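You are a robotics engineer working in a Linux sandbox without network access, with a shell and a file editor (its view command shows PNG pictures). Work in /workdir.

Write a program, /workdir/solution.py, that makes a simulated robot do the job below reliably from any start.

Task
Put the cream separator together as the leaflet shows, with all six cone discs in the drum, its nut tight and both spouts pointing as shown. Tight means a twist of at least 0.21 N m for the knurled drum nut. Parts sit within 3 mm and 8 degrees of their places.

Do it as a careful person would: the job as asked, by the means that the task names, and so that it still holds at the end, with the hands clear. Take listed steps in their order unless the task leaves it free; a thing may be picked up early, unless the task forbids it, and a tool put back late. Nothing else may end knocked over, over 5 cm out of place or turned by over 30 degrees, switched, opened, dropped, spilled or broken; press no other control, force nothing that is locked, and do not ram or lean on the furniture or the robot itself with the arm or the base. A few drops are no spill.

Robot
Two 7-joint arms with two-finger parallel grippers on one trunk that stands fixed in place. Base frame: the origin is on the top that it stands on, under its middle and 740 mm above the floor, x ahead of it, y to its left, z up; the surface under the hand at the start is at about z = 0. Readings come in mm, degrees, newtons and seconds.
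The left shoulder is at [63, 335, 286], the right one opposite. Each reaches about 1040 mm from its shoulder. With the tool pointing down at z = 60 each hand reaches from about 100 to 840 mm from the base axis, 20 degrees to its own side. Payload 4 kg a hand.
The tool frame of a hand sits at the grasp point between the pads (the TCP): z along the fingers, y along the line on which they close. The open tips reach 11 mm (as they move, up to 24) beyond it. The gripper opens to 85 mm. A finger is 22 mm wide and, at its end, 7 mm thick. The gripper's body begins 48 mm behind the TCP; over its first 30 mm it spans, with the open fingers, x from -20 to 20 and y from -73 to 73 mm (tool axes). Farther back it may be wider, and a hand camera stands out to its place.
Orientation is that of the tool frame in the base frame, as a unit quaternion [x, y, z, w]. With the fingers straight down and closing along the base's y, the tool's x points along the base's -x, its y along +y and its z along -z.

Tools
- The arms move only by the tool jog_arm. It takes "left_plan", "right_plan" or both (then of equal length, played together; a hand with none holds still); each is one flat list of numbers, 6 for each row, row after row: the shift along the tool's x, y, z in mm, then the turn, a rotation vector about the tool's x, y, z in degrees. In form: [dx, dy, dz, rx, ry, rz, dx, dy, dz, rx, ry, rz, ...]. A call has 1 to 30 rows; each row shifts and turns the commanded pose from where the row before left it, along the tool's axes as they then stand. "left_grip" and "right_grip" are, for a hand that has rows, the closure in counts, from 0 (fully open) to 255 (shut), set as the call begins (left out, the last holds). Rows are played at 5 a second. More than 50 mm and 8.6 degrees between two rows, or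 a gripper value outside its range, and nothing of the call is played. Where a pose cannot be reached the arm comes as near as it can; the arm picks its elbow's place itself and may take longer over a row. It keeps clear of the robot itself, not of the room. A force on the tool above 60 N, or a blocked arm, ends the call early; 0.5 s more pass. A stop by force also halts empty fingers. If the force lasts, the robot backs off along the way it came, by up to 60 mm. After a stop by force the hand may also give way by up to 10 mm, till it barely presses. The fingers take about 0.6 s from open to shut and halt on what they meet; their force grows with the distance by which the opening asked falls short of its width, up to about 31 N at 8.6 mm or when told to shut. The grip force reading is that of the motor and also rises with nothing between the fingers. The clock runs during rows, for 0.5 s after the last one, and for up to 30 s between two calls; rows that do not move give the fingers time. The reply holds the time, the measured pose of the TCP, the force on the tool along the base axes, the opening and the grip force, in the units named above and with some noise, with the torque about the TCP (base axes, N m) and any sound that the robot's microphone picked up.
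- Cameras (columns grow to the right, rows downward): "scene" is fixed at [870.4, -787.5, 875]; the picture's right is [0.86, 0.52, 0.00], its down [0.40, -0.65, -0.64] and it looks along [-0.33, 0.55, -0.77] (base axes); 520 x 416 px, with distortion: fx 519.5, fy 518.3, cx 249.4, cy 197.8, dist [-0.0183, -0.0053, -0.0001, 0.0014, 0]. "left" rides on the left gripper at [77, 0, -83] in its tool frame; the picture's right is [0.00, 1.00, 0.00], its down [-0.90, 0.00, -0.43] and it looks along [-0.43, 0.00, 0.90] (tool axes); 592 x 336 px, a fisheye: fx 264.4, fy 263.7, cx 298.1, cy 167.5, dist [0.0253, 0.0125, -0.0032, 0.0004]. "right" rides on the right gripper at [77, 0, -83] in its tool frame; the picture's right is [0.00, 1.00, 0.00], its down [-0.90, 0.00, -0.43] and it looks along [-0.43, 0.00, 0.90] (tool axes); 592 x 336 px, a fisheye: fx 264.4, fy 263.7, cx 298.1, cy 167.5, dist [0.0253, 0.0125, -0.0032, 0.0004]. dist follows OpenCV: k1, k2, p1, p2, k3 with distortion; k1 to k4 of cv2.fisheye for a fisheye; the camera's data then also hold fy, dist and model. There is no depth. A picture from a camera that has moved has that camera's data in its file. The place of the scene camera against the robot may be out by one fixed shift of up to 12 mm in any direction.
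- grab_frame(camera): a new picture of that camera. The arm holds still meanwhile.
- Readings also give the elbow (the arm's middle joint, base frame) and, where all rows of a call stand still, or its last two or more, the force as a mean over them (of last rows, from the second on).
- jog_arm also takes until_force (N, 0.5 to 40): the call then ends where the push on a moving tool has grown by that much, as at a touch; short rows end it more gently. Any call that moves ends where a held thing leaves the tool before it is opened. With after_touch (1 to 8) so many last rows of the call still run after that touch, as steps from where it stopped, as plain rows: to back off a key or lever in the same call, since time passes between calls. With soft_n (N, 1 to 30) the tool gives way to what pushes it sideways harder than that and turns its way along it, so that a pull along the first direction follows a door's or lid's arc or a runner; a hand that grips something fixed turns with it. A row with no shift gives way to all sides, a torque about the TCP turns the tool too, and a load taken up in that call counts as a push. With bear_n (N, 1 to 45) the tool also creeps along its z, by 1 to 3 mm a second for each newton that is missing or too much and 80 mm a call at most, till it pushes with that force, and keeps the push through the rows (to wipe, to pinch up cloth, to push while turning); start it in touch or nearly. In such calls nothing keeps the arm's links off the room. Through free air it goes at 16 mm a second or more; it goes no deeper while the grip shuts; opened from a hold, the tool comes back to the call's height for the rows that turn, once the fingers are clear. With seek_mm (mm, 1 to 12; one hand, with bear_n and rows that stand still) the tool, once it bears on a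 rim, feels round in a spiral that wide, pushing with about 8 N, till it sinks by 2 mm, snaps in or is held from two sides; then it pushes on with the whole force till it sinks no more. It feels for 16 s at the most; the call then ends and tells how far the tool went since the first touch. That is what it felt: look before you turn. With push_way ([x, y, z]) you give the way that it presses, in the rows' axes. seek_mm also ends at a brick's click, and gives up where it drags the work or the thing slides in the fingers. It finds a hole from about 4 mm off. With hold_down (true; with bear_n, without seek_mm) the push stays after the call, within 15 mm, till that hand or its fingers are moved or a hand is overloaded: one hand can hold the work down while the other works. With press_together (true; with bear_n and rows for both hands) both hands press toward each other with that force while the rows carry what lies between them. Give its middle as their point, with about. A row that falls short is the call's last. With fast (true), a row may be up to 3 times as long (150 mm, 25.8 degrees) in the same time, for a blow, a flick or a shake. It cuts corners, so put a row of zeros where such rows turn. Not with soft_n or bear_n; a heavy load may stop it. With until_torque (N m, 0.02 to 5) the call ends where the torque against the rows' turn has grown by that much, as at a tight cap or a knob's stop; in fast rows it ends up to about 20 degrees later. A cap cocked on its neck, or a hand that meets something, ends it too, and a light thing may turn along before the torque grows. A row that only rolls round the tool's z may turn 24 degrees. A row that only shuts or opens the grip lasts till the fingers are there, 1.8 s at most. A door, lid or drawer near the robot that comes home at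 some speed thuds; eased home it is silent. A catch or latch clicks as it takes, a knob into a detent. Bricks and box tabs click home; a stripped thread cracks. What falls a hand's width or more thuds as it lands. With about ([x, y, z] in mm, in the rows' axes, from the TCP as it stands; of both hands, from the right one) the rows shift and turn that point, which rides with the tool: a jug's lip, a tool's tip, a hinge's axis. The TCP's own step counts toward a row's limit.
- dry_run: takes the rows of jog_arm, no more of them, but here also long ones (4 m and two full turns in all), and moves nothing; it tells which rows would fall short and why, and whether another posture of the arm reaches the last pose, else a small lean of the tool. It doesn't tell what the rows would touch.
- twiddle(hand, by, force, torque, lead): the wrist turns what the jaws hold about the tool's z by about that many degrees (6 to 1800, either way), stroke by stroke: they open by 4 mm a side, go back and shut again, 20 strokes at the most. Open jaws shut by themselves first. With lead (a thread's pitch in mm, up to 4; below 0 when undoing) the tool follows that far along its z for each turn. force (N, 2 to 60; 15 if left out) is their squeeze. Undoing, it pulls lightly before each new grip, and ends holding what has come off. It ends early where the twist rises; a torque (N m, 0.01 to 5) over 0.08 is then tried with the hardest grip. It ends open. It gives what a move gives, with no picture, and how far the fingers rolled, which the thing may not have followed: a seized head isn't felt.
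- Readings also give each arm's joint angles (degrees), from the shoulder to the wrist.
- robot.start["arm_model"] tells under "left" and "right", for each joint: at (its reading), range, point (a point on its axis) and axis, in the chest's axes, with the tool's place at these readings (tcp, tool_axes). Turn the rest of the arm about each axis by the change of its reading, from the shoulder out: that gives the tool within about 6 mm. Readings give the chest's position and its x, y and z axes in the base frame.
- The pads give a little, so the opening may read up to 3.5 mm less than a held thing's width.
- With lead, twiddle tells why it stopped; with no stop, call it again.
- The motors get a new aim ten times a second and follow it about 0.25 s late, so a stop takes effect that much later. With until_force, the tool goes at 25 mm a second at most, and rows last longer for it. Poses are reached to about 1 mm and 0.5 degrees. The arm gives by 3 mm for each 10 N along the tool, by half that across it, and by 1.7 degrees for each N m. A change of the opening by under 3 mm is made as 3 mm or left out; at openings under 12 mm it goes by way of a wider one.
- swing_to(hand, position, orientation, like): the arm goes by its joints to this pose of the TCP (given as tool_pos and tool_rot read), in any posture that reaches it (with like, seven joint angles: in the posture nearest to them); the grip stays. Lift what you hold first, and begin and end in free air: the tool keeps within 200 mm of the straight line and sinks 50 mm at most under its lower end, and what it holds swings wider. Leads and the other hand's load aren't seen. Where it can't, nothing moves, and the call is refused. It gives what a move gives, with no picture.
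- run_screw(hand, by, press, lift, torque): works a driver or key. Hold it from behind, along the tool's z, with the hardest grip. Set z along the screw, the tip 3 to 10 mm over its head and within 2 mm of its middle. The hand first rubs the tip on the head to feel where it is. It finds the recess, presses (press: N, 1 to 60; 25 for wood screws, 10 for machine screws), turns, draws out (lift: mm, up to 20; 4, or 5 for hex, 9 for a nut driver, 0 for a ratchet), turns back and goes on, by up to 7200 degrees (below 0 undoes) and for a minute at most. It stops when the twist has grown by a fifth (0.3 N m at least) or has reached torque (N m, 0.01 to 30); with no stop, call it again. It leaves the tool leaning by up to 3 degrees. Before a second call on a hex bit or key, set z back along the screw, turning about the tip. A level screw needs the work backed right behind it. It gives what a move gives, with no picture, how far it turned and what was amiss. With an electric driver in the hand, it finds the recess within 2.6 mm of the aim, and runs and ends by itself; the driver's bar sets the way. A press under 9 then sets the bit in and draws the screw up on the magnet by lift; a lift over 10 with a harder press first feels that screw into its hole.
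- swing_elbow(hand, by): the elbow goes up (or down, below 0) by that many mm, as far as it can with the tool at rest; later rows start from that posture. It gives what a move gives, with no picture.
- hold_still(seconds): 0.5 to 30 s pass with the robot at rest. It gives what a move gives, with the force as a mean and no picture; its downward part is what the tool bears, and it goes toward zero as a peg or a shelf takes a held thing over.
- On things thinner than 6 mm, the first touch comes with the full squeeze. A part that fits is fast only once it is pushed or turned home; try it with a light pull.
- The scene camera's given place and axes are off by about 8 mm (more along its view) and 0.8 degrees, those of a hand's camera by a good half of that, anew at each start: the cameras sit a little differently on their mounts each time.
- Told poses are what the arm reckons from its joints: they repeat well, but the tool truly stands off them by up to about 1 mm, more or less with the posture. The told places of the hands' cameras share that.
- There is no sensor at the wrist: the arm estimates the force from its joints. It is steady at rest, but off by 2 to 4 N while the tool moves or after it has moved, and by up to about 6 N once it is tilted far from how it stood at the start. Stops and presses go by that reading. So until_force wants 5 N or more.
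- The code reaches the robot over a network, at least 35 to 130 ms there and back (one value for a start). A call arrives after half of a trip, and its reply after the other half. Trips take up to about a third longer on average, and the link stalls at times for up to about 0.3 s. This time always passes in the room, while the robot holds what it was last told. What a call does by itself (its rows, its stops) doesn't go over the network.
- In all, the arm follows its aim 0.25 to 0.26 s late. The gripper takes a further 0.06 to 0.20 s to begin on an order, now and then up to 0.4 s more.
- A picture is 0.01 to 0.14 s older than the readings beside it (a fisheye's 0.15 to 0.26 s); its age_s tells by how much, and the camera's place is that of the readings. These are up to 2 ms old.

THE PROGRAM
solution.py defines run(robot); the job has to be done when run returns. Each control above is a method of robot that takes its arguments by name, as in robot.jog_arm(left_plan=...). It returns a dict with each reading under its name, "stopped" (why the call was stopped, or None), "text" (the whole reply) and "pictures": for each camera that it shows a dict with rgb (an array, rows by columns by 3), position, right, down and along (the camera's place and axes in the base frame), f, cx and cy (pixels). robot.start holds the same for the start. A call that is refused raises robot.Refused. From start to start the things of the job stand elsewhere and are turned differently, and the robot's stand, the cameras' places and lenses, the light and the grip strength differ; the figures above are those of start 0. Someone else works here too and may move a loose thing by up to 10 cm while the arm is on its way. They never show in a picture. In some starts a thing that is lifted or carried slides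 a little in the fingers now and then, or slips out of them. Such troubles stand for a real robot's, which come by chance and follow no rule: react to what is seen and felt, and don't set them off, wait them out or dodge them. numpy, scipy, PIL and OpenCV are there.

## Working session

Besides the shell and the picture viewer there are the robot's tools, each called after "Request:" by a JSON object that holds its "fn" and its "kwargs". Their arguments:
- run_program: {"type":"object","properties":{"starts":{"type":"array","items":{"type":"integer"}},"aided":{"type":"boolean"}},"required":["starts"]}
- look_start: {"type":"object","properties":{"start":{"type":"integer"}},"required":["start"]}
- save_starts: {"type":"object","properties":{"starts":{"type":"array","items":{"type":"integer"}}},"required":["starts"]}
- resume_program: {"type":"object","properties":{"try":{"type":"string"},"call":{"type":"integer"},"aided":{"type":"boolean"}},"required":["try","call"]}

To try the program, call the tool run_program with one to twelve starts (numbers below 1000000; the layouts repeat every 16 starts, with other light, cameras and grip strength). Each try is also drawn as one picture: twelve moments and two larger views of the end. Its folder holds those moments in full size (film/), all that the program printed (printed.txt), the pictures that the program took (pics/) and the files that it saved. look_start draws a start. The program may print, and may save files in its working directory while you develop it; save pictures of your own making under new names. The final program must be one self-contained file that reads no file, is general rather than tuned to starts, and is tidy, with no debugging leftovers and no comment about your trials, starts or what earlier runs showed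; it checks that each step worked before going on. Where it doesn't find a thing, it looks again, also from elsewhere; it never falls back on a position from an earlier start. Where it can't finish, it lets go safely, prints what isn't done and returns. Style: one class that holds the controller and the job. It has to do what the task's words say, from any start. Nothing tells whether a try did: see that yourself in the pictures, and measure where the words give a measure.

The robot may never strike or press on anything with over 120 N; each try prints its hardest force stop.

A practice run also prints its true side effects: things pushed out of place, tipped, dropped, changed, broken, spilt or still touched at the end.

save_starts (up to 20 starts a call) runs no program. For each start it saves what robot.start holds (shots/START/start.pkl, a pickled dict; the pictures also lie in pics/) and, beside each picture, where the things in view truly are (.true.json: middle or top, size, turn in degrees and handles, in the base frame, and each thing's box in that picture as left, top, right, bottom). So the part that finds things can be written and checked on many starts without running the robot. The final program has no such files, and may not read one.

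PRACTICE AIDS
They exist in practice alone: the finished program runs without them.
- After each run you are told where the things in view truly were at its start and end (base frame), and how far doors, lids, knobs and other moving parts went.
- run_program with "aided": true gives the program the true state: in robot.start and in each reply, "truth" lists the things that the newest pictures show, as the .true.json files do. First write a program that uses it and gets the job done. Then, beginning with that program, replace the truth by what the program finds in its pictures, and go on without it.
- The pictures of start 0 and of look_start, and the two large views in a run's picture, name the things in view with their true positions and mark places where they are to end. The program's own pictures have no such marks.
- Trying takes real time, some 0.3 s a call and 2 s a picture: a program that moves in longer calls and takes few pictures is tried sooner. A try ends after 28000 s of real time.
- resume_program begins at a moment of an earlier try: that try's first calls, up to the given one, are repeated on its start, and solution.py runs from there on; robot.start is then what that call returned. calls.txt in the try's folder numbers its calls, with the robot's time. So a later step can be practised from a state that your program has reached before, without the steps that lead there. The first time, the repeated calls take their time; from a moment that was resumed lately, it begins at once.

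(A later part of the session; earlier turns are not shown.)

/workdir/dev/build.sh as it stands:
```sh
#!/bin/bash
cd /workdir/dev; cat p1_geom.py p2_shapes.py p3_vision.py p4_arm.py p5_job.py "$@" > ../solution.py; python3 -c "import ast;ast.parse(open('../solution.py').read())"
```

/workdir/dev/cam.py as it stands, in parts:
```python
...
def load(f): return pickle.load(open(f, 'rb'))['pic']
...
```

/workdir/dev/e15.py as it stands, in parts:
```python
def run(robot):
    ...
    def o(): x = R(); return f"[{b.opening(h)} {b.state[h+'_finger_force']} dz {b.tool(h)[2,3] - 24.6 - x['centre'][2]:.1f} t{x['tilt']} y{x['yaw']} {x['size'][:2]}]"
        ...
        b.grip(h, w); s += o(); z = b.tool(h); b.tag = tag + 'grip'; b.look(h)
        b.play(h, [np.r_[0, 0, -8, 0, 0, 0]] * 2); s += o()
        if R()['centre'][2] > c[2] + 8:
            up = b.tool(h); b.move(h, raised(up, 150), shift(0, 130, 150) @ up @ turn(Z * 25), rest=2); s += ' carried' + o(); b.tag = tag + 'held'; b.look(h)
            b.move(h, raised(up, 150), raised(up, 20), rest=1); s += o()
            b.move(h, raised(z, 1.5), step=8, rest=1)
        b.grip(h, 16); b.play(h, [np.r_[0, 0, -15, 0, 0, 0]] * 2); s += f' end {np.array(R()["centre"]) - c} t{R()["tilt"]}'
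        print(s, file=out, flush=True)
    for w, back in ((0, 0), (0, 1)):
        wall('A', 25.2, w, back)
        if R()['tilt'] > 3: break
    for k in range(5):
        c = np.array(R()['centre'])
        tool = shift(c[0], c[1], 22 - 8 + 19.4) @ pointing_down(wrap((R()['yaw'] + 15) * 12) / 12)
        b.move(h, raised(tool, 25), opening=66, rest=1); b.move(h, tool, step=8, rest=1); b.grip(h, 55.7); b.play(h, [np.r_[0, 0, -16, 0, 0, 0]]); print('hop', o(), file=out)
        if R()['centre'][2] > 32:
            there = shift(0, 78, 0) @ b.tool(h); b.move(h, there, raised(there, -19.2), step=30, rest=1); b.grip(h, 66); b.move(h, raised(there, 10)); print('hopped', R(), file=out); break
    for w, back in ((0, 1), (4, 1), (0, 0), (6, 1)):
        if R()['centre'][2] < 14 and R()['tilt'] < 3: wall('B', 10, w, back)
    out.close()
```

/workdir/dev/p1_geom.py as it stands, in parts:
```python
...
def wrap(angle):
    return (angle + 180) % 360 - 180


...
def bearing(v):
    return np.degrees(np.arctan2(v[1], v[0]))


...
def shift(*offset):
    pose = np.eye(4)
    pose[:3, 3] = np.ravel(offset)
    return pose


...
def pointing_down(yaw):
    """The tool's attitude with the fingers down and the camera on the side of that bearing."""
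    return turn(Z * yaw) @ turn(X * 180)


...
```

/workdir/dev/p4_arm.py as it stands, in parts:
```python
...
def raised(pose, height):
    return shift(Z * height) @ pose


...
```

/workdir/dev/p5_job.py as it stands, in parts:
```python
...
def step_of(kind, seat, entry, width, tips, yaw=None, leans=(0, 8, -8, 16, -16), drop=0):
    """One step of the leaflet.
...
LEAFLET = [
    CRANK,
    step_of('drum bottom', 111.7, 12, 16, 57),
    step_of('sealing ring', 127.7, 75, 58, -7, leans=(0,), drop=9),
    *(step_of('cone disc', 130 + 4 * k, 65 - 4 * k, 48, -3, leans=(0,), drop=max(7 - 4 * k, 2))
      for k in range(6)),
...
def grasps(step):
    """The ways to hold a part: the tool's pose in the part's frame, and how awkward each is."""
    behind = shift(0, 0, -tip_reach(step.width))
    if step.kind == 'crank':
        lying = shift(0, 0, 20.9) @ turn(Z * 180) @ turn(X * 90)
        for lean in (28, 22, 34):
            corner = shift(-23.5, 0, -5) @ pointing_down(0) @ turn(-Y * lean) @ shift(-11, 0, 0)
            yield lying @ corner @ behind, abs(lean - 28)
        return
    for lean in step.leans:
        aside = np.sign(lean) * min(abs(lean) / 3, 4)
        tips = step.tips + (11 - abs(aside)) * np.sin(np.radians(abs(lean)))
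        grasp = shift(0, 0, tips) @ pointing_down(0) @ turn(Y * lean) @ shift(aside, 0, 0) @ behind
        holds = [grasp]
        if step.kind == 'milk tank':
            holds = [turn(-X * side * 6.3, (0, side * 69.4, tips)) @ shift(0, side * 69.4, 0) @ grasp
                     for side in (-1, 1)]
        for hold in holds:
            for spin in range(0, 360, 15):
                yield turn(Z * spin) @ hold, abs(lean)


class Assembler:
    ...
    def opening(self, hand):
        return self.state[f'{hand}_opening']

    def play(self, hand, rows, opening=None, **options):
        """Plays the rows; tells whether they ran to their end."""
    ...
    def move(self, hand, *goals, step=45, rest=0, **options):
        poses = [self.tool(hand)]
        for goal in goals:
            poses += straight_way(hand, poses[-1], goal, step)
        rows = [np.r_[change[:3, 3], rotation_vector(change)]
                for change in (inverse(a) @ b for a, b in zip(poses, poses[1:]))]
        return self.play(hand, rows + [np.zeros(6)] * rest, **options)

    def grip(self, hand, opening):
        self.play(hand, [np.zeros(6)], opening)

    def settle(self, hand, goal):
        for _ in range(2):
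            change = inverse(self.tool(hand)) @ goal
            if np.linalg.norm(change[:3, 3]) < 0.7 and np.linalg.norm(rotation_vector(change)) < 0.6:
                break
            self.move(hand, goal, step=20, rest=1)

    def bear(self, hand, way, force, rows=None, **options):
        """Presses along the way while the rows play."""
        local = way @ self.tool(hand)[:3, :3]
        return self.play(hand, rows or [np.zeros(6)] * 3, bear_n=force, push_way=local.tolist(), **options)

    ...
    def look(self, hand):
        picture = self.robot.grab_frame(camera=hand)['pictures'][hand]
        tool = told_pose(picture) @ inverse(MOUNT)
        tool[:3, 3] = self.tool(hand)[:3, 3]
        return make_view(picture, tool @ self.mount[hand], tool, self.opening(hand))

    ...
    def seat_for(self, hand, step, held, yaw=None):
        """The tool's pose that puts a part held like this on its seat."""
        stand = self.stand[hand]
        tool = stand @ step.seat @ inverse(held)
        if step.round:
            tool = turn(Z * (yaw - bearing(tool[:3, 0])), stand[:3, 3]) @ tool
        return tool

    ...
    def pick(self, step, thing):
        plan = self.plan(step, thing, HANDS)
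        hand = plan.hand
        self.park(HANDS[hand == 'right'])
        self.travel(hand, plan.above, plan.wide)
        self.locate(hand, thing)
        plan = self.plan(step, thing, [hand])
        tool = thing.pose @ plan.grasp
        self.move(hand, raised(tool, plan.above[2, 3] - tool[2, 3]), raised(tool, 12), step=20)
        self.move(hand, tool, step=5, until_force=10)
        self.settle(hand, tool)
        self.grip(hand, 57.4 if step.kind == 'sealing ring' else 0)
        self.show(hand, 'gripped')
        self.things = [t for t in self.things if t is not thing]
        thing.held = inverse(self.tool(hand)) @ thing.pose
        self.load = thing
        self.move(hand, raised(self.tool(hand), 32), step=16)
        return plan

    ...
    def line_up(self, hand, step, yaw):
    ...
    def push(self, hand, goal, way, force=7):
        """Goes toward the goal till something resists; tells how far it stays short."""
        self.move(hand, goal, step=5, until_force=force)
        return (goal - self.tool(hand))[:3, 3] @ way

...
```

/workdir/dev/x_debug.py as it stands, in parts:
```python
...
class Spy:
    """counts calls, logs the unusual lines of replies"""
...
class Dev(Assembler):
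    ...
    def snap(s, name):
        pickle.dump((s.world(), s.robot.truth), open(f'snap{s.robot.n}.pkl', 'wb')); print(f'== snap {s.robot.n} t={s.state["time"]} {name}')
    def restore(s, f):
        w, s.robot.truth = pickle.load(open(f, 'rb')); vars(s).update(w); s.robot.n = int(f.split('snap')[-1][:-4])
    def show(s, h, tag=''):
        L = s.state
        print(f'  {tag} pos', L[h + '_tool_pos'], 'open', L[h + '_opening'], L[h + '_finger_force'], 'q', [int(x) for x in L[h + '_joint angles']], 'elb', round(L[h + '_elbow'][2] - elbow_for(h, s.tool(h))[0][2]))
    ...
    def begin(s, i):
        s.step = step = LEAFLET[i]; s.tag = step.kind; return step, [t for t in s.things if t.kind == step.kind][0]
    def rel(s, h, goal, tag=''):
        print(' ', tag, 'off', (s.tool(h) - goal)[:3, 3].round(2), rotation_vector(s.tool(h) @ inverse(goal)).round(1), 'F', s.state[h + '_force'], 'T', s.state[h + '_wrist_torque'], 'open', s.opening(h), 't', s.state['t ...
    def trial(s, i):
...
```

Request:
{"fn": "run_program", "kwargs": {"starts": [1,2,12], "aided": true}}

```text
start 1: the program ran to its end; ended at 49 s after 41 calls; force stops 0; side effects: none; picture: runs/027_start1/film.png
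truly, at the start (base frame, mm): separator stand middle [550.0, -74.0, 62.0], turned 89.0 degrees; crank middle [422.0, 150.0, 21.0], turned 90.0 degrees; drum bottom middle [558.0, -480.0, 42.0], turned -127.0 degrees; sealing ring middle [523.0, -315.0, 24.0], turned 90.0 degrees; cone disc middle [683.0, -401.0, 29.0], turned 90.0 degrees; cone disc middle [683.0, -316.0, 29.0], turned 90.0 degrees; cone disc middle [684.0, -231.0, 29.0], turned 90.0 degrees; cone disc middle [603.0, -400.0, 29.0], turned 90.0 degrees; cone disc middle [603.0, -315.0, 29.0], turned 90.0 degrees; cone disc middle [604.0, -230.0, 29.0], turned 90.0 degrees; drum hood middle [696.0, -22.0, 25.0], turned 45.0 degrees; skim milk spout middle [631.0, 178.0, 44.0], turned 40.0 degrees; cream spout middle [526.0, 184.0, 31.0], turned 140.0 degrees; float chamber middle [601.0, 351.0, 31.0], turned -105.0 degrees; float middle [415.0, -364.0, 24.0], turned -144.0 degrees; milk tank middle [367.0, 368.0, 50.0], turned 2.0 degrees
truly, at the end (base frame, mm): separator stand middle [550.0, -74.0, 62.0], turned 89.0 degrees; crank middle [422.0, 150.0, 21.0], turned 90.0 degrees; drum bottom middle [558.0, -480.0, 42.0], turned -127.0 degrees; sealing ring middle [522.0, -315.0, 24.0], turned 91.0 degrees; cone disc middle [683.0, -401.0, 29.0], turned 90.0 degrees; cone disc middle [683.0, -316.0, 29.0], turned 90.0 degrees; cone disc middle [684.0, -231.0, 29.0], turned 90.0 degrees; cone disc middle [603.0, -400.0, 29.0], turned 90.0 degrees; cone disc middle [603.0, -315.0, 29.0], turned 90.0 degrees; cone disc middle [604.0, -230.0, 29.0], turned 90.0 degrees; drum hood middle [696.0, -22.0, 25.0], turned 45.0 degrees; skim milk spout middle [631.0, 178.0, 44.0], turned 40.0 degrees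; cream spout middle [526.0, 184.0, 31.0], turned 140.0 degrees; float chamber middle [601.0, 351.0, 31.0], turned -105.0 degrees; float middle [415.0, -364.0, 24.0], turned -144.0 degrees; milk tank middle [367.0, 368.0, 50.0], turned 2.0 degrees

start 2: the program ran to its end; ended at 50 s after 41 calls; force stops 0; side effects: none; picture: runs/027_start2/film.png
truly, at the start (base frame, mm): separator stand middle [520.0, -175.0, 62.0], turned 90.0 degrees; crank middle [421.0, 56.0, 21.0], turned 80.0 degrees; drum bottom middle [496.0, -570.0, 44.0], turned -130.0 degrees; sealing ring middle [505.0, -420.0, 24.0], turned 90.0 degrees; cone disc middle [665.0, -505.0, 29.0], turned 90.0 degrees; cone disc middle [665.0, -420.0, 29.0], turned 90.0 degrees; cone disc middle [665.0, -335.0, 29.0], turned 90.0 degrees; cone disc middle [585.0, -505.0, 29.0], turned 90.0 degrees; cone disc middle [585.0, -420.0, 29.0], turned 90.0 degrees; cone disc middle [585.0, -335.0, 29.0], turned 90.0 degrees; drum hood middle [422.0, -446.0, 35.0], turned 23.0 degrees; skim milk spout middle [632.0, 48.0, 44.0], turned 30.0 degrees; cream spout middle [529.0, 72.0, 31.0], turned 130.0 degrees; float chamber middle [700.0, 283.0, 27.0], turned 91.0 degrees; float middle [588.0, -604.0, 14.0], turned 74.0 degrees; milk tank middle [483.0, 271.0, 53.0], turned 172.0 degrees
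truly, at the end (base frame, mm): separator stand middle [520.0, -175.0, 62.0], turned 90.0 degrees; crank middle [421.0, 56.0, 21.0], turned 80.0 degrees; drum bottom middle [496.0, -570.0, 44.0], turned -130.0 degrees; sealing ring middle [505.0, -420.0, 24.0], turned 90.0 degrees; cone disc middle [665.0, -505.0, 29.0], turned 90.0 degrees; cone disc middle [665.0, -420.0, 29.0], turned 90.0 degrees; cone disc middle [665.0, -335.0, 29.0], turned 90.0 degrees; cone disc middle [585.0, -505.0, 29.0], turned 90.0 degrees; cone disc middle [585.0, -420.0, 29.0], turned 90.0 degrees; cone disc middle [585.0, -335.0, 29.0], turned 90.0 degrees; drum hood middle [422.0, -446.0, 35.0], turned 23.0 degrees; skim milk spout middle [632.0, 48.0, 44.0], turned 30.0 degrees; cream spout middle [529.0, 72.0, 31.0], turned 130.0 degrees; float chamber middle [700.0, 283.0, 27.0], turned 91.0 degrees; float middle [588.0, -604.0, 14.0], turned 74.0 degrees; milk tank middle [483.0, 271.0, 53.0], turned 172.0 degrees

start 12: the program ran to its end; ended at 47 s after 41 calls; force stops 0; side effects: none; picture: runs/027_start12/film.png
truly, at the start (base frame, mm): separator stand middle [529.0, 26.0, 62.0], turned 86.0 degrees; crank middle [430.0, 251.0, 21.0], turned 90.0 degrees; drum bottom middle [574.0, -398.0, 42.0], turned -52.0 degrees; sealing ring middle [505.0, -220.0, 24.0], turned 90.0 degrees; cone disc middle [665.0, -305.0, 29.0], turned 90.0 degrees; cone disc middle [665.0, -220.0, 29.0], turned 90.0 degrees; cone disc middle [665.0, -135.0, 29.0], turned 90.0 degrees; cone disc middle [585.0, -305.0, 29.0], turned 90.0 degrees; cone disc middle [585.0, -220.0, 29.0], turned 90.0 degrees; cone disc middle [585.0, -135.0, 29.0], turned 90.0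 degrees; drum hood middle [364.0, 94.0, 25.0], turned 24.0 degrees; skim milk spout middle [639.0, 279.0, 44.0], turned 40.0 degrees; cream spout middle [534.0, 285.0, 31.0], turned 140.0 degrees; float chamber middle [680.0, 492.0, 28.0], turned -143.0 degrees; float middle [455.0, -382.0, 14.0], turned 14.0 degrees; milk tank middle [477.0, 480.0, 53.0], turned 8.0 degrees
truly, at the end (base frame, mm): separator stand middle [529.0, 26.0, 62.0], turned 86.0 degrees; crank middle [430.0, 251.0, 21.0], turned 90.0 degrees; drum bottom middle [574.0, -398.0, 42.0], turned -52.0 degrees; sealing ring middle [505.0, -221.0, 24.0], turned 91.0 degrees; cone disc middle [665.0, -305.0, 29.0], turned 90.0 degrees; cone disc middle [665.0, -220.0, 29.0], turned 90.0 degrees; cone disc middle [665.0, -135.0, 29.0], turned 90.0 degrees; cone disc middle [585.0, -305.0, 29.0], turned 90.0 degrees; cone disc middle [585.0, -220.0, 29.0], turned 90.0 degrees; cone disc middle [585.0, -135.0, 29.0], turned 90.0 degrees; drum hood middle [364.0, 94.0, 25.0], turned 24.0 degrees; skim milk spout middle [639.0, 279.0, 44.0], turned 40.0 degrees; cream spout middle [534.0, 285.0, 31.0], turned 140.0 degrees; float chamber middle [680.0, 492.0, 28.0], turned -143.0 degrees; float middle [455.0, -382.0, 14.0], turned 14.0 degrees; milk tank middle [477.0, 480.0, 53.0], turned 8.0 degrees
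```

```bash
cd /workdir/runs; for d in 027_*; do echo $d; cat $d/log.txt; grep -v touch $d/spy.txt | head -5; done
```

```text
027_start1
A w0 touch 25.9 F1.2[0.0 24.2 dz 1.7 t0 y90.0 [58.0, 58.0]][0.0 24.3 dz 17.8 t0 y90.0 [58.0, 58.0]] end [0. 0. 0.] t0
A w0 touch 25.8 F1.1[0.0 25.0 dz 2.6 t0 y90.0 [58.0, 58.0]][0.0 25.0 dz 19.2 t0 y90.0 [58.0, 58.0]] end [0. 0. 0.] t0
hop [56.4 0.1 dz 1.0 t0 y90.0 [58.0, 58.0]]
hop [56.4 0.0 dz 0.5 t0 y90.0 [58.0, 58.0]]
hop [56.4 0.0 dz 0.3 t0 y90.0 [58.0, 58.0]]
hop [56.4 0.1 dz 1.3 t0 y90.0 [58.0, 58.0]]
hop [56.0 0.1 dz 0.6 t0 y91.0 [58.0, 58.0]]
027_start12
A w0 touch 25.8 F0.1[0.0 19.8 dz 1.6 t0 y90.0 [58.0, 58.0]][0.0 19.9 dz 17.6 t0 y90.0 [58.0, 58.0]] end [0. 0. 0.] t0
A w0 touch 25.8 F1.0[0.0 20.8 dz 2.6 t0 y90.0 [58.0, 58.0]][0.0 20.8 dz 18.9 t0 y90.0 [58.0, 58.0]] end [0. 0. 0.] t0
hop [56.4 0.1 dz 0.7 t0 y90.0 [58.0, 58.0]]
hop [56.4 0.1 dz 0.5 t0 y90.0 [58.0, 58.0]]
hop [56.4 0.0 dz 0.6 t0 y91.0 [58.0, 58.0]]
hop [56.4 0.0 dz 0.6 t0 y91.0 [58.0, 58.0]]
hop [56.4 0.0 dz 1.3 t0 y91.0 [58.0, 58.0]]
027_start2
A w0 touch 25.6 F1.8[0.0 24.6 dz 1.3 t0 y90.0 [58.0, 58.0]][0.0 25.0 dz 17.8 t0 y90.0 [58.0, 58.0]] end [0. 0. 0.] t0
A w0 touch 25.6 F2.9[0.0 24.4 dz 2.5 t0 y90.0 [58.0, 58.0]][0.0 24.8 dz 19.0 t0 y90.0 [58.0, 58.0]] end [0. 0. 0.] t0
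hop [56.4 0.0 dz 1.1 t0 y90.0 [58.0, 58.0]]
hop [56.4 0.0 dz 0.4 t0 y90.0 [58.0, 58.0]]
hop [56.4 0.1 dz 1.5 t0 y90.0 [58.0, 58.0]]
hop [56.4 0.0 dz 0.6 t0 y90.0 [58.0, 58.0]]
hop [56.4 0.0 dz 1.4 t0 y90.0 [58.0, 58.0]]
```

```bash
cd /workdir/dev
python3 - <<'EOF'
s=open('e15.py').read()
a=s.index("    for w, back in ((0, 0), (0, 1)):"); b=s.index("    for w, back in ((0, 1), (4, 1)")
s=s[:a]+'''    w = 55.85
    for k in range(5):
        c = np.array(R()['centre'])
        tool = shift(c[0], c[1], 22 - 9 + 19.4) @ pointing_down(wrap((R()['yaw'] + 15) * 12) / 12)
        b.move(h, raised(tool, 25), opening=64, rest=1); b.move(h, tool, step=8, rest=1)
        for j in range(8):
            b.grip(h, w); f = [b.state[h+'_finger_force']]
            for _ in range(2): b.play(h, [np.zeros(6)]); f.append(b.state[h+'_finger_force'])
            print('  try', round(w, 2), b.opening(h), f, file=out); f = np.mean(f)
            if 0.25 < f < 0.9: break
            w += 0.3345 * (1 if f > 0.5 else -1); b.grip(h, 61)
        b.play(h, [np.r_[0, 0, -16, 0, 0, 0]]); print('hop', o(), file=out)
        if R()['centre'][2] > 32:
            there = shift(0, 78, 0) @ b.tool(h); b.move(h, there, raised(there, -18.2), step=30, rest=1); b.grip(h, 66); b.move(h, raised(there, 10)); print('hopped', R(), file=out); break
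'''+s[b:]
open('e15.py','w').write(s)
EOF
./build.sh x_debug.py e15.py
```

```text
(no output)
```

Request:
{"fn": "run_program", "kwargs": {"starts": [1,2,12], "aided": true}}

```text
start 1: the program ran to its end; ended at 361 s after 106 calls; force stops 0; side effects: cs seal on the floor; separator leaflet is still touched; picture: runs/028_start1/film.png
truly, at the start (base frame, mm): separator stand middle [550.0, -74.0, 62.0], turned 89.0 degrees; crank middle [422.0, 150.0, 21.0], turned 90.0 degrees; drum bottom middle [558.0, -480.0, 42.0], turned -127.0 degrees; sealing ring middle [523.0, -315.0, 24.0], turned 90.0 degrees; cone disc middle [683.0, -401.0, 29.0], turned 90.0 degrees; cone disc middle [683.0, -316.0, 29.0], turned 90.0 degrees; cone disc middle [684.0, -231.0, 29.0], turned 90.0 degrees; cone disc middle [603.0, -400.0, 29.0], turned 90.0 degrees; cone disc middle [603.0, -315.0, 29.0], turned 90.0 degrees; cone disc middle [604.0, -230.0, 29.0], turned 90.0 degrees; drum hood middle [696.0, -22.0, 25.0], turned 45.0 degrees; skim milk spout middle [631.0, 178.0, 44.0], turned 40.0 degrees; cream spout middle [526.0, 184.0, 31.0], turned 140.0 degrees; float chamber middle [601.0, 351.0, 31.0], turned -105.0 degrees; float middle [415.0, -364.0, 24.0], turned -144.0 degrees; milk tank middle [367.0, 368.0, 50.0], turned 2.0 degrees
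truly, at the end (base frame, mm): separator stand middle [524.0, 29.0, 62.0], turned 99.0 degrees; crank middle [422.0, 151.0, 21.0], turned 90.0 degrees; drum bottom middle [558.0, -480.0, 42.0], turned -127.0 degrees; sealing ring middle [785.0, 1430.0, -738.0], turned 130.0 degrees; cone disc middle [683.0, -401.0, 29.0], turned 90.0 degrees; cone disc middle [683.0, -316.0, 29.0], turned 90.0 degrees; cone disc middle [684.0, -231.0, 29.0], turned 90.0 degrees; cone disc middle [603.0, -400.0, 29.0], turned 90.0 degrees; cone disc middle [603.0, -315.0, 29.0], turned 90.0 degrees; cone disc middle [604.0, -230.0, 29.0], turned 90.0 degrees; drum hood middle [696.0, -22.0, 25.0], turned 45.0 degrees; skim milk spout middle [631.0, 179.0, 44.0], turned 40.0 degrees; cream spout middle [526.0, 185.0, 31.0], turned 140.0 degrees; float chamber middle [600.0, 352.0, 31.0], turned -105.0 degrees; float middle [415.0, -364.0, 24.0], turned -144.0 degrees; milk tank middle [366.0, 368.0, 50.0], turned 2.0 degrees

start 2: the program ran to its end; ended at 92 s after 76 calls; force stops 0; side effects: none; picture: runs/028_start2/film.png
truly, at the start (base frame, mm): separator stand middle [520.0, -175.0, 62.0], turned 90.0 degrees; crank middle [421.0, 56.0, 21.0], turned 80.0 degrees; drum bottom middle [496.0, -570.0, 44.0], turned -130.0 degrees; sealing ring middle [505.0, -420.0, 24.0], turned 90.0 degrees; cone disc middle [665.0, -505.0, 29.0], turned 90.0 degrees; cone disc middle [665.0, -420.0, 29.0], turned 90.0 degrees; cone disc middle [665.0, -335.0, 29.0], turned 90.0 degrees; cone disc middle [585.0, -505.0, 29.0], turned 90.0 degrees; cone disc middle [585.0, -420.0, 29.0], turned 90.0 degrees; cone disc middle [585.0, -335.0, 29.0], turned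 90.0 degrees; drum hood middle [422.0, -446.0, 35.0], turned 23.0 degrees; skim milk spout middle [632.0, 48.0, 44.0], turned 30.0 degrees; cream spout middle [529.0, 72.0, 31.0], turned 130.0 degrees; float chamber middle [700.0, 283.0, 27.0], turned 91.0 degrees; float middle [588.0, -604.0, 14.0], turned 74.0 degrees; milk tank middle [483.0, 271.0, 53.0], turned 172.0 degrees
truly, at the end (base frame, mm): separator stand middle [520.0, -175.0, 62.0], turned 90.0 degrees; crank middle [421.0, 56.0, 21.0], turned 80.0 degrees; drum bottom middle [496.0, -570.0, 44.0], turned -130.0 degrees; sealing ring middle [508.0, -339.0, 12.0], turned 86.0 degrees; cone disc middle [665.0, -505.0, 29.0], turned 90.0 degrees; cone disc middle [665.0, -420.0, 29.0], turned 90.0 degrees; cone disc middle [665.0, -335.0, 29.0], turned 90.0 degrees; cone disc middle [585.0, -505.0, 29.0], turned 90.0 degrees; cone disc middle [585.0, -420.0, 29.0], turned 90.0 degrees; cone disc middle [585.0, -335.0, 29.0], turned 90.0 degrees; drum hood middle [422.0, -446.0, 35.0], turned 23.0 degrees; skim milk spout middle [632.0, 48.0, 44.0], turned 30.0 degrees; cream spout middle [529.0, 72.0, 31.0], turned 130.0 degrees; float chamber middle [700.0, 283.0, 27.0], turned 91.0 degrees; float middle [588.0, -604.0, 14.0], turned 74.0 degrees; milk tank middle [483.0, 271.0, 53.0], turned 172.0 degrees

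start 12: the program ran to its end; ended at 100 s after 92 calls; force stops 0; side effects: none; picture: runs/028_start12/film.png
truly, at the start (base frame, mm): separator stand middle [529.0, 26.0, 62.0], turned 86.0 degrees; crank middle [430.0, 251.0, 21.0], turned 90.0 degrees; drum bottom middle [574.0, -398.0, 42.0], turned -52.0 degrees; sealing ring middle [505.0, -220.0, 24.0], turned 90.0 degrees; cone disc middle [665.0, -305.0, 29.0], turned 90.0 degrees; cone disc middle [665.0, -220.0, 29.0], turned 90.0 degrees; cone disc middle [665.0, -135.0, 29.0], turned 90.0 degrees; cone disc middle [585.0, -305.0, 29.0], turned 90.0 degrees; cone disc middle [585.0, -220.0, 29.0], turned 90.0 degrees; cone disc middle [585.0, -135.0, 29.0], turned 90.0 degrees; drum hood middle [364.0, 94.0, 25.0], turned 24.0 degrees; skim milk spout middle [639.0, 279.0, 44.0], turned 40.0 degrees; cream spout middle [534.0, 285.0, 31.0], turned 140.0 degrees; float chamber middle [680.0, 492.0, 28.0], turned -143.0 degrees; float middle [455.0, -382.0, 14.0], turned 14.0 degrees; milk tank middle [477.0, 480.0, 53.0], turned 8.0 degrees
truly, at the end (base frame, mm): separator stand middle [529.0, 26.0, 62.0], turned 86.0 degrees; crank middle [430.0, 251.0, 21.0], turned 90.0 degrees; drum bottom middle [574.0, -398.0, 42.0], turned -52.0 degrees; sealing ring middle [505.0, -142.0, 12.0], turned 92.0 degrees; cone disc middle [665.0, -305.0, 29.0], turned 90.0 degrees; cone disc middle [665.0, -220.0, 29.0], turned 90.0 degrees; cone disc middle [665.0, -135.0, 29.0], turned 90.0 degrees; cone disc middle [585.0, -305.0, 29.0], turned 90.0 degrees; cone disc middle [585.0, -220.0, 29.0], turned 90.0 degrees; cone disc middle [585.0, -135.0, 29.0], turned 90.0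 degrees; drum hood middle [364.0, 94.0, 25.0], turned 24.0 degrees; skim milk spout middle [639.0, 279.0, 44.0], turned 40.0 degrees; cream spout middle [534.0, 285.0, 31.0], turned 140.0 degrees; float chamber middle [680.0, 492.0, 28.0], turned -143.0 degrees; float middle [455.0, -382.0, 14.0], turned 14.0 degrees; milk tank middle [477.0, 480.0, 53.0], turned 8.0 degrees
```

```bash
cd /workdir/runs; for d in 028_*; do echo $d; cat $d/log.txt; grep -v touch $d/spy.txt | head -5; done
```

```text
028_start1
  try 55.85 56.0 [0.1, 0.0, 0.0]
  try 55.52 55.7 [1.4, 1.2, 1.2]
  try 55.85 55.7 [0.4, 0.1, 0.2]
  try 55.52 55.7 [0.2, 0.6, 0.5]
hop [56.0 0.0 dz -13.8 t2 y90.0 [58.0, 58.0]]
hopped {'name': 'sealing ring', 'centre': [523.0, -236.0, 12.0], 'size': [58.0, 58.0, 4.0], 'yaw': 90.0, 'tilt': 0, 'foot_top_z': [10.0, 14.0]}
B w0 touch 9.8 F2.4[6.5 29.7 dz -1.2 t0 y90.0 [58.0, 58.0]][6.5 30.0 dz -1.3 t0 y90.0 [58.0, 58.0]] carried[6.5 30.0 dz -0.5 t1 y64.0 [58.0, 58.0]][0.0 24.8 dz 310.5 t105 y-112.0 [58.0, 58.0]] end [ 262. 1666. -750.] t0
B w4 touch 64.8 F0.0[4.0 0.0 dz 807.7 t0 y130.0 [58.0, 58.0]][4.0 0.0 dz 823.2 t0 y130.0 [58.0, 58.0]] end [0. 0. 0.] t0
B w0 touch 113.0 F1.5[0.0 25.3 dz 850.7 t0 y130.0 [58.0, 58.0]][0.0 24.9 dz 850.8 t0 y130.0 [58.0, 58.0]] end [0. 0. 0.] t0
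B w6 touch 112.2 F1.6[6.1 0.0 dz 851.0 t0 y130.0 [58.0, 58.0]][6.1 0.0 dz 851.0 t0 y130.0 [58.0, 58.0]] end [0. 0. 0.] t0
   ![35] stopped in row 1 (right hand): the held thing left the tool; the commanded pose is now the measured one
   ![36] heard: thud, thud
   ![39] right hand out of reach, approached as far as the arm can: row 9 (row 9: the arm would meet the other arm; short by 11.0 mm and 0.0 degrees) | the right upper arm leant on something, up to 32 N
   ![40] the right upper arm leant on something, up to 65 N | stopped in row 1 (right hand): the arm was blocked (upper arm on something outside); the commanded pose is now the measured one
   ![41] the right upper arm leant on something, up to 65 N | stopped in row 1 (right hand): the arm was blocked (upper arm on something outside); the commanded pose is now the measured one
028_start12
  try 55.85 55.9 [0.1, 0.1, 0.0]
  try 55.52 55.6 [1.2, 1.0, 1.3]
  try 55.85 55.6 [0.0, 0.2, 0.4]
  try 55.52 55.9 [0.0, 0.0, 0.1]
  try 55.18 55.6 [1.8, 1.9, 2.3]
  try 55.52 55.6 [0.3, 0.0, 0.1]
  try 55.18 55.9 [1.9, 2.1, 2.0]
  try 55.52 55.9 [0.1, 0.7, 0.4]
hop [55.9 0.4 dz -15.6 t0 y90.0 [58.0, 58.0]]
hopped {'name': 'sealing ring', 'centre': [505.0, -142.0, 12.0], 'size': [58.0, 58.0, 4.0], 'yaw': 90.0, 'tilt': 0, 'foot_top_z': [10.0, 14.0]}
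B w0 touch 9.8 F0.3[6.5 25.8 dz -1.0 t1 y93.0 [58.0, 58.0]][6.5 25.3 dz -1.2 t1 y93.0 [58.0, 58.0]] carried[6.5 25.4 dz -0.5 t1 y68.0 [58.0, 58.0]][6.5 25.9 dz -0.9 t1 y92.0 [58.0, 58.0]] end [0. 1. 0.] t0
B w4 touch 9.8 F3.6[6.5 24.5 dz -2.3 t0 y92.0 [58.0, 58.0]][6.5 24.4 dz -1.7 t0 y92.0 [58.0, 58.0]] carried[6.5 24.6 dz -2.0 t0 y68.0 [58.0, 58.0]][6.5 24.9 dz -2.5 t0 y93.0 [58.0, 58.0]] end [-1. -1.  0.] t0
B w0 touch 9.8 F2.8[6.5 25.3 dz -2.3 t0 y92.0 [58.0, 58.0]][6.5 25.1 dz -1.7 t0 y92.0 [58.0, 58.0]] carried[6.5 25.6 dz -1.6 t0 y67.0 [58.0, 58.0]][6.5 25.1 dz -1.5 t0 y91.0 [58.0, 58.0]] end [0. 0. 0.] t0
B w6 touch 9.7 F0.6[6.5 0.6 dz -1.1 t0 y92.0 [58.0, 58.0]][6.5 1.6 dz -1.0 t0 y92.0 [58.0, 58.0]] carried[6.5 1.2 dz -1.0 t0 y67.0 [58.0, 58.0]][6.5 0.8 dz -1.2 t0 y92.0 [58.0, 58.0]] end [1. 0. 0.] t0
028_start2
  try 55.85 56.0 [0.0, 0.0, 0.1]
  try 55.52 56.0 [1.5, 1.9, 1.8]
  try 55.85 56.0 [0.0, 0.2, 0.4]
  try 55.52 56.0 [0.1, 0.7, 0.4]
hop [56.0 0.2 dz -16.5 t0 y90.0 [58.0, 58.0]]
hopped {'name': 'sealing ring', 'centre': [505.0, -342.0, 12.0], 'size': [58.0, 58.0, 4.0], 'yaw': 90.0, 'tilt': 0, 'foot_top_z': [10.0, 14.0]}
B w0 touch 9.8 F3.9[6.5 30.4 dz -2.3 t0 y89.0 [58.0, 58.0]][6.5 30.4 dz -1.8 t0 y89.0 [58.0, 58.0]] carried[6.5 30.3 dz -2.5 t0 y64.0 [58.0, 58.0]][6.5 30.4 dz -2.4 t0 y89.0 [58.0, 58.0]] end [1. 2. 0.] t0
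B w4 touch 9.8 F4.2[6.5 29.7 dz -2.2 t0 y88.0 [58.0, 58.0]][6.5 29.3 dz -2.3 t0 y88.0 [58.0, 58.0]] carried[6.5 29.3 dz -2.4 t0 y63.0 [58.0, 58.0]][6.5 29.0 dz -2.1 t0 y88.0 [58.0, 58.0]] end [1. 1. 0.] t0
B w0 touch 9.8 F4.2[6.5 30.2 dz -2.5 t0 y87.0 [58.0, 58.0]][6.5 29.7 dz -2.2 t0 y87.0 [58.0, 58.0]] carried[6.5 29.8 dz -2.7 t1 y61.0 [58.0, 58.0]][6.5 29.7 dz -2.6 t0 y87.0 [58.0, 58.0]] end [1. 0. 0.] t0
B w6 touch 9.8 F1.4[6.5 1.3 dz -1.6 t0 y86.0 [58.0, 58.0]][6.5 1.9 dz -1.9 t0 y86.0 [58.0, 58.0]] carried[6.5 1.4 dz -1.6 t0 y61.0 [58.0, 58.0]][6.5 1.2 dz -1.6 t0 y86.0 [58.0, 58.0]] end [0. 0. 0.] t0
```

```bash
cd /workdir/dev
python3 - <<'EOF'
s=open('p5_job.py').read()
s=s.replace("""    step_of('sealing ring', 127.7, 75, 58, -7, leans=(0,), drop=9),
    *(step_of('cone disc', 130 + 4 * k, 65 - 4 * k, 48, -3, leans=(0,), drop=max(7 - 4 * k, 2))""",
"""    step_of('sealing ring', 127.7, 75, 56, -8, leans=(0,), drop=9.5),
    *(step_of('cone disc', 132 + 4.55 * k, 63 - 4.55 * k, 48, -3, leans=(0,), drop=max(5 - 4 * k, 1.5))""")
s=s.replace("""            for spin in range(0, 360, 15):""","""            for spin in range(15, 361, 30 if step.kind == 'sealing ring' else 15):""")
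s=s.replace("""        self.grip(hand, 57.4 if step.kind == 'sealing ring' else 0)
""","""        if step.kind == 'sealing ring':
            self.pinch_lightly(hand, 55.6)
        else:
            self.grip(hand, 0)
""")
s=s.replace("""    def settle(self""","""    def pinch_lightly(self, hand, opening):
        \"\"\"Closes on soft rubber again and again, till the motor only just feels it.\"\"\"
        for _ in range(14):
            forces = []
            for _ in range(3):
                self.grip(hand, opening)
                forces.append(self.state[f'{hand}_finger_force'])
            if 0.25 < np.mean(forces) < 0.8:
                return True
            opening += 0.33 * np.sign(np.mean(forces) - 0.5)
            self.grip(hand, opening + 5)
        return False

    def settle(self""")
open('p5_job.py','w').write(s)
EOF
cat > e13.py <<'EOF'
def run(robot):
    b = Dev(Spy(robot)); b.restore('/workdir/runs/014_start4/snap86.pkl')
    for i in range(2, 10): b.trial(i)
    step, thing = b.begin(10)
    plan = b.pick(step, thing); h = plan.hand
    goal = b.line_up(h, step, plan.yaw); b.show(h, h + ' lined')
    b.push(h, goal, -Z, 6); b.rel(h, goal, 'down'); b.look(h); b.snap('nut touches')
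EOF
./build.sh x_debug.py e13.py
```

```text
(no output)
```

Request:
{"fn": "resume_program", "kwargs": {"try": "014_start4", "call": 86, "aided": true}}

```text
start 4: the program ran to its end; ended at 281 s after 131 calls; force stops 0; side effects: cs nut is still touched; picture: runs/029_start4/film.png
truly, at the start (base frame, mm): separator stand middle [520.0, -75.0, 62.0], turned 90.0 degrees; crank middle [423.0, 149.0, 21.0], turned 88.0 degrees; drum bottom middle [471.0, -413.0, 52.0], turned 47.0 degrees; sealing ring middle [515.0, -321.0, 24.0], turned 90.0 degrees; cone disc middle [676.0, -406.0, 29.0], turned 90.0 degrees; cone disc middle [675.0, -321.0, 29.0], turned 90.0 degrees; cone disc middle [675.0, -236.0, 29.0], turned 90.0 degrees; cone disc middle [596.0, -406.0, 29.0], turned 90.0 degrees; cone disc middle [595.0, -321.0, 29.0], turned 90.0 degrees; cone disc middle [595.0, -236.0, 29.0], turned 90.0 degrees; drum hood middle [673.0, -75.0, 25.0], turned 31.0 degrees; skim milk spout middle [632.0, 171.0, 44.0], turned 38.0 degrees; cream spout middle [527.0, 180.0, 31.0], turned 138.0 degrees; float chamber middle [653.0, 369.0, 31.0], turned -144.0 degrees; float middle [410.0, -288.0, 24.0], turned 84.0 degrees; milk tank middle [446.0, 314.0, 53.0], turned 88.0 degrees
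truly, at the end (base frame, mm): separator stand middle [520.0, -75.0, 62.0], turned 90.0 degrees; crank middle [520.0, -2.0, 47.0], turned 90.0 degrees; drum bottom middle [520.0, -86.0, 154.0], turned 81.0 degrees; sealing ring middle [520.0, -87.0, 130.0], turned 104.0 degrees; drum hood middle [520.0, -86.0, 157.0], turned 46.0 degrees; skim milk spout middle [632.0, 171.0, 44.0], turned 38.0 degrees; cream spout middle [527.0, 180.0, 31.0], turned 138.0 degrees; float chamber middle [653.0, 369.0, 31.0], turned -144.0 degrees; float middle [410.0, -288.0, 24.0], turned 84.0 degrees; milk tank middle [446.0, 314.0, 53.0], turned 88.0 degrees; tap rod middle [435.0, -237.0, 57.0], turned 90.0 degrees; knurled drum nut middle [520.0, -86.0, 196.0], turned 91.0 degrees; left separator board middle [555.0, -321.0, 22.0], turned 90.0 degrees; right separator board middle [527.0, 237.0, 5.0], turned 88.0 degrees; separator leaflet middle [248.0, -360.0, 133.0], turned 87.0 degrees
 down off [ 0.39 -0.32  2.58] [ 0.2  0.2 -0. ] F [-0.5, 0.0, 3.3] T [0.11, -0.08, 0.0] open 47.5 t 227.4 n 174
  truth [([520.0, -86.0, 140.0], 0), ([519.0, -86.0, 145.0], 0), ([520.0, -87.0, 150.0], 1), ([520.0, -86.0, 156.0], 0), ([520.0, -87.0, 162.0], 2)]
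== snap 177 t=229.3 cone disc
-- 8 cone disc
  locate 0.66 [ 595.89 -235.23   20.99] z[ 0. -0.] yaw 90.0 moved [ 0.9  0.8 -0. ] p0179_r_cone_disc
  settle [ 0.6  0.2 -0.8] -> [ 0.01 -0.17  0.31] [-0.1  -0.13 -0.41] 1
  gripped pos [596.0, -235.5, 40.0] open 45.9 25.7 q [8, 48, -2, 84, 2, 46, 2] elb -1
  sight [0.59 0.53] held d [-0.79  0.24  0.39] [-0.2  0.1 -0. ] stand d [0.2  0.25 0.04] open 45.9 p0186_r_cone_disc
  settle [-0.9 -0.6 -1.1] -> [-0.16  0.38  0.09] [-0.23  0.09  0.27] 1
  right lined pos [520.8, -84.9, 222.1] open 45.9 25.7 q [23, 33, -7, 77, 4, 70, -2] elb -1
  down off [0.44 0.26 3.44] [ 0.1 -0.3 -0.2] F [1.6, -0.7, 5.8] T [0.18, 0.38, 0.03] open 45.9 t 244.5 n 188
  truth [([520.0, -86.0, 140.0], 0), ([520.0, -86.0, 144.0], 0), ([520.0, -86.0, 150.0], 1), ([520.0, -86.0, 156.0], 0), ([520.0, -87.0, 162.0], 1), ([521.0, -86.0, 167.0], 1)]
== snap 191 t=247.2 cone disc
-- 9 drum hood
  locate 0.74 [673.38 -73.83   0.01] z[-0. -0.] yaw 31.0 moved [0.4 1.2 0. ] p0194_r_drum_hood
  settle [-0.4  0.5 -0.7] -> [-0.18 -0.47  0.17] [ 0.32  0.16 -0.02] 1
  gripped pos [673.1, -74.3, 29.0] open 56.1 25.5 q [21, 64, -2, 49, 2, 66, -7] elb 0
  sight [0.64 0.58] held d [ 0.2   0.31 -0.24] [-0.  0.  0.] stand d [ 0.05 -0.1   0.02] open 56.1 p0201_r_drum_hood
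  right lined pos [519.7, -86.5, 231.5] open 56.1 25.6 q [23, 32, -7, 76, 3, 71, -2] elb -1
  down off [ 0.21 -0.41  0.52] [ 0.1 -0.2  0.1] F [-0.1, -1.7, 7.4] T [0.33, 0.04, -0.07] open 56.1 t 262.6 n 202
  truth [520.0, -87.0, 158.0] yaw 44.0 tilt 0 [133.0, 182.0]
== snap 205 t=264.9 drum hood
  locate 0.81 [ 454.3  -534.14   -0.  ] z[ 0. -0.] yaw 0.0 moved [ 0.3 -0.1 -0. ] p0207_r_drum_nut
  gripped pos [454.1, -534.4, 26.8] open 27.7 25.6 q [-22, 41, 7, 107, -9, 32, 5] elb -2
  sight [0.63 0.61] held d [-0.81  0.16 -0.  ] [-0.  -0.5 -0. ] stand d [-0.17 -0.31  0.05] open 27.7 p0213_r_drum_nut
  settle [ 1.4  0.9 -0.4] -> [ 0.75  0.09 -0.58] [-0.01  0.25  0.4 ] 2
  right lined pos [521.3, -85.8, 228.9] open 27.7 25.7 q [23, 32, -7, 77, 4, 70, -2] elb -1
   ![216] stopped in row 5 (right hand): touch
  down off [0.45 0.09 8.12] [-0.   0.3 -0.2] F [0.0, -0.6, 0.8] T [0.24, -0.09, -0.08] open 27.7 t 280.8 n 216
== snap 217 t=280.8 nut touches
```

```bash
cd /workdir/runs; cut -c1-220 029_start4/printed.txt | grep -v -e settle | head -120
```

```text
-- 2 sealing ring
  locate 0.65 [ 515.91 -320.99   22.  ] z[ 0. -0.] yaw 90.0 moved [0.9 0.  0. ] p0088_r_sealing_ring
  gripped pos [516.3, -320.7, 34.3] open 56.1 0.0 q [0, 41, -1, 104, 2, 34, 11] elb -2
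  sight [0.64 0.59] held d [ 0.8  -0.11  0.08] [ 0.  -0.2  0. ] stand d [ 0.24 -0.44  0.11] open 56.1 p0100_r_sealing_ring
  right lined pos [519.7, -85.7, 222.6] open 56.1 0.1 q [23, 32, -7, 77, 4, 69, -2] elb -1
  down off [-0.11  0.48 10.23] [0.  0.2 0.2] F [1.2, 0.5, 2.2] T [0.13, 0.12, 0.01] open 56.1 t 134.1 n 101
  truth [520.0, -87.0, 130.0] yaw 103.0 tilt 0 [128.0, 132.0]
== snap 104 t=136.1 sealing ring
-- 3 cone disc
  locate 0.69 [ 677.18 -405.23   20.98] z[ 0. -0.] yaw 90.0 moved [ 1.2  0.8 -0. ] p0106_r_cone_disc
  gripped pos [677.2, -405.5, 39.3] open 47.5 26.0 q [-6, 57, 1, 64, -1, 58, 7] elb -2
  sight [0.57 0.59] held d [-0.6   0.22  0.27] [-0.1  0.5 -0. ] stand d [-0.29  0.48  0.02] open 47.5 p0112_r_cone_disc
  right lined pos [521.1, -84.9, 220.8] open 47.5 25.9 q [23, 33, -7, 76, 4, 70, -2] elb -1
  down off [0.08 0.59 4.91] [-0.3  0.1 -0. ] F [1.0, -2.1, 1.4] T [0.33, 0.11, -0.03] open 47.5 t 152.7 n 115
  truth [([520.0, -86.0, 140.0], 0)]
== snap 118 t=154.7 cone disc
-- 4 cone disc
  locate 0.66 [ 675.79 -319.6    21.  ] z[ 0. -0.] yaw 90.0 moved [ 0.8  1.4 -0. ] p0120_r_cone_disc
  gripped pos [676.5, -319.1, 40.0] open 47.5 25.9 q [1, 56, 0, 66, -1, 57, 0] elb -2
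  sight [0.6  0.63] held d [-0.51 -0.51  0.23] [ 0.4 -0.6  0. ] stand d [-0.07 -0.12 -0.01] open 47.5 p0126_r_cone_disc
  right lined pos [521.0, -85.1, 221.1] open 47.5 25.6 q [23, 32, -7, 78, 4, 68, -2] elb -1
  down off [0.04 0.12 1.4 ] [-0.1  0.  -0.2] F [2.4, -0.9, 1.5] T [0.27, 0.14, -0.08] open 47.5 t 171.2 n 129
  truth [([520.0, -86.0, 140.0], 0), ([520.0, -86.0, 145.0], 0)]
== snap 132 t=173.4 cone disc
-- 5 cone disc
  locate 0.67 [ 674.91 -235.11   21.01] z[0. 0.] yaw 90.0 moved [-0.1  0.9  0. ] p0134_r_cone_disc
  gripped pos [675.4, -235.2, 39.1] open 45.9 25.3 q [7, 57, -2, 64, 2, 58, 4] elb -2
  sight [0.58 0.61] held d [0.12 0.19 0.53] [-0.2  0.2 -0. ] stand d [ 0.03 -0.12  0.04] open 45.9 p0142_r_cone_disc
  right lined pos [521.0, -86.0, 220.7] open 45.9 25.6 q [23, 33, -7, 77, 4, 69, -2] elb 0
  down off [-0.34 -0.28  2.25] [-0.3  0.2  0. ] F [0.2, -1.7, 0.9] T [0.48, -0.03, -0.03] open 45.9 t 190.8 n 145
  truth [([520.0, -86.0, 140.0], 0), ([520.0, -86.0, 145.0], 0), ([520.0, -87.0, 150.0], 1)]
== snap 148 t=192.8 cone disc
-- 6 cone disc
  locate 0.70 [ 596.71 -405.79   20.98] z[0. 0.] yaw 90.0 moved [ 0.7  0.2 -0. ] p0150_r_cone_disc
  gripped pos [596.8, -406.0, 39.9] open 45.5 25.4 q [-6, 48, 4, 85, -4, 46, -2] elb -3
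  sight [0.6  0.56] held d [-0.35  0.    0.39] [-0.1  0.1  0. ] stand d [ 0.32 -0.18  0.05] open 45.5 p0157_r_cone_disc
  right lined pos [521.4, -85.8, 221.9] open 45.5 26.2 q [23, 33, -7, 77, 4, 70, -2] elb -1
  down off [-0.66  0.43  1.76] [0.  0.2 0.3] F [1.6, -1.3, 1.3] T [0.31, 0.1, 0.0] open 45.5 t 209.2 n 159
  truth [([520.0, -86.0, 140.0], 0), ([519.0, -86.0, 145.0], 0), ([520.0, -86.0, 150.0], 1), ([520.0, -86.0, 156.0], 0)]
== snap 162 t=211.2 cone disc
-- 7 cone disc
  locate 0.66 [ 595.69 -319.94   20.99] z[0. 0.] yaw 90.0 moved [ 0.7  1.1 -0. ] p0164_r_cone_disc
  gripped pos [595.3, -320.4, 40.0] open 47.5 25.7 q [1, 47, 1, 86, 0, 45, 0] elb -1
  sight [0.57 0.55] held d [-0.07  0.43  0.34] [0.3 0.2 0. ] stand d [-0.41  0.3   0.08] open 47.5 p0171_r_cone_disc
  right lined pos [519.0, -85.9, 221.6] open 47.5 25.7 q [24, 32, -7, 77, 4, 69, -3] elb -1
  down off [ 0.39 -0.32  2.58] [ 0.2  0.2 -0. ] F [-0.5, 0.0, 3.3] T [0.11, -0.08, 0.0] open 47.5 t 227.4 n 174
  truth [([520.0, -86.0, 140.0], 0), ([519.0, -86.0, 145.0], 0), ([520.0, -87.0, 150.0], 1), ([520.0, -86.0, 156.0], 0), ([520.0, -87.0, 162.0], 2)]
== snap 177 t=229.3 cone disc
-- 8 cone disc
  locate 0.66 [ 595.89 -235.23   20.99] z[ 0. -0.] yaw 90.0 moved [ 0.9  0.8 -0. ] p0179_r_cone_disc
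  gripped pos [596.0, -235.5, 40.0] open 45.9 25.7 q [8, 48, -2, 84, 2, 46, 2] elb -1
  sight [0.59 0.53] held d [-0.79  0.24  0.39] [-0.2  0.1 -0. ] stand d [0.2  0.25 0.04] open 45.9 p0186_r_cone_disc
  right lined pos [520.8, -84.9, 222.1] open 45.9 25.7 q [23, 33, -7, 77, 4, 70, -2] elb -1
  down off [0.44 0.26 3.44] [ 0.1 -0.3 -0.2] F [1.6, -0.7, 5.8] T [0.18, 0.38, 0.03] open 45.9 t 244.5 n 188
  truth [([520.0, -86.0, 140.0], 0), ([520.0, -86.0, 144.0], 0), ([520.0, -86.0, 150.0], 1), ([520.0, -86.0, 156.0], 0), ([520.0, -87.0, 162.0], 1), ([521.0, -86.0, 167.0], 1)]
== snap 191 t=247.2 cone disc
-- 9 drum hood
  locate 0.74 [673.38 -73.83   0.01] z[-0. -0.] yaw 31.0 moved [0.4 1.2 0. ] p0194_r_drum_hood
  gripped pos [673.1, -74.3, 29.0] open 56.1 25.5 q [21, 64, -2, 49, 2, 66, -7] elb 0
  sight [0.64 0.58] held d [ 0.2   0.31 -0.24] [-0.  0.  0.] stand d [ 0.05 -0.1   0.02] open 56.1 p0201_r_drum_hood
  right lined pos [519.7, -86.5, 231.5] open 56.1 25.6 q [23, 32, -7, 76, 3, 71, -2] elb -1
  down off [ 0.21 -0.41  0.52] [ 0.1 -0.2  0.1] F [-0.1, -1.7, 7.4] T [0.33, 0.04, -0.07] open 56.1 t 262.6 n 202
  truth [520.0, -87.0, 158.0] yaw 44.0 tilt 0 [133.0, 182.0]
== snap 205 t=264.9 drum hood
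  locate 0.81 [ 454.3  -534.14   -0.  ] z[ 0. -0.] yaw 0.0 moved [ 0.3 -0.1 -0. ] p0207_r_drum_nut
  gripped pos [454.1, -534.4, 26.8] open 27.7 25.6 q [-22, 41, 7, 107, -9, 32, 5] elb -2
  sight [0.63 0.61] held d [-0.81  0.16 -0.  ] [-0.  -0.5 -0. ] stand d [-0.17 -0.31  0.05] open 27.7 p0213_r_drum_nut
  right lined pos [521.3, -85.8, 228.9] open 27.7 25.7 q [23, 32, -7, 77, 4, 70, -2] elb -1
   ![216] stopped in row 5 (right hand): touch
  down off [0.45 0.09 8.12] [-0.   0.3 -0.2] F [0.0, -0.6, 0.8] T [0.24, -0.09, -0.08] open 27.7 t 280.8 n 216
== snap 217 t=280.8 nut touches
```

```bash
cd /workdir/dev
cat > e16.py <<'EOF'
def run(robot):
    b = Dev(Spy(robot)); b.restore('/workdir/runs/029_start4/snap217.pkl'); h = 'right'; step = LEAFLET[10]
    goal = b.seat_for(h, step, b.load.held, bearing(b.tool(h)[:3, 0]))
    def nut(): print('   nut', [(t['centre'], t['yaw'], t['tilt']) for t in b.robot.last.get('truth') or [] if 'nut' in t['name'] or 'hood' in t['name']])
    for k in range(6):
        b.bear(h, -Z, 4, [np.r_[0, 0, 0, 0, 0, 20 * (1 if k else -1)]] * (2 if k else 5), until_torque=0.3); b.rel(h, goal, 'turn'); nut()
    b.look(h); b.snap('turned')
    for k in range(5):
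        b.state = b.robot.twiddle(hand=h, by=360, lead=2, torque=0.3); b.rel(h, goal, 'twiddle'); b.look(h); nut(); print(b.state['text'][-600:])
EOF
./build.sh x_debug.py e16.py
```

```text
(no output)
```

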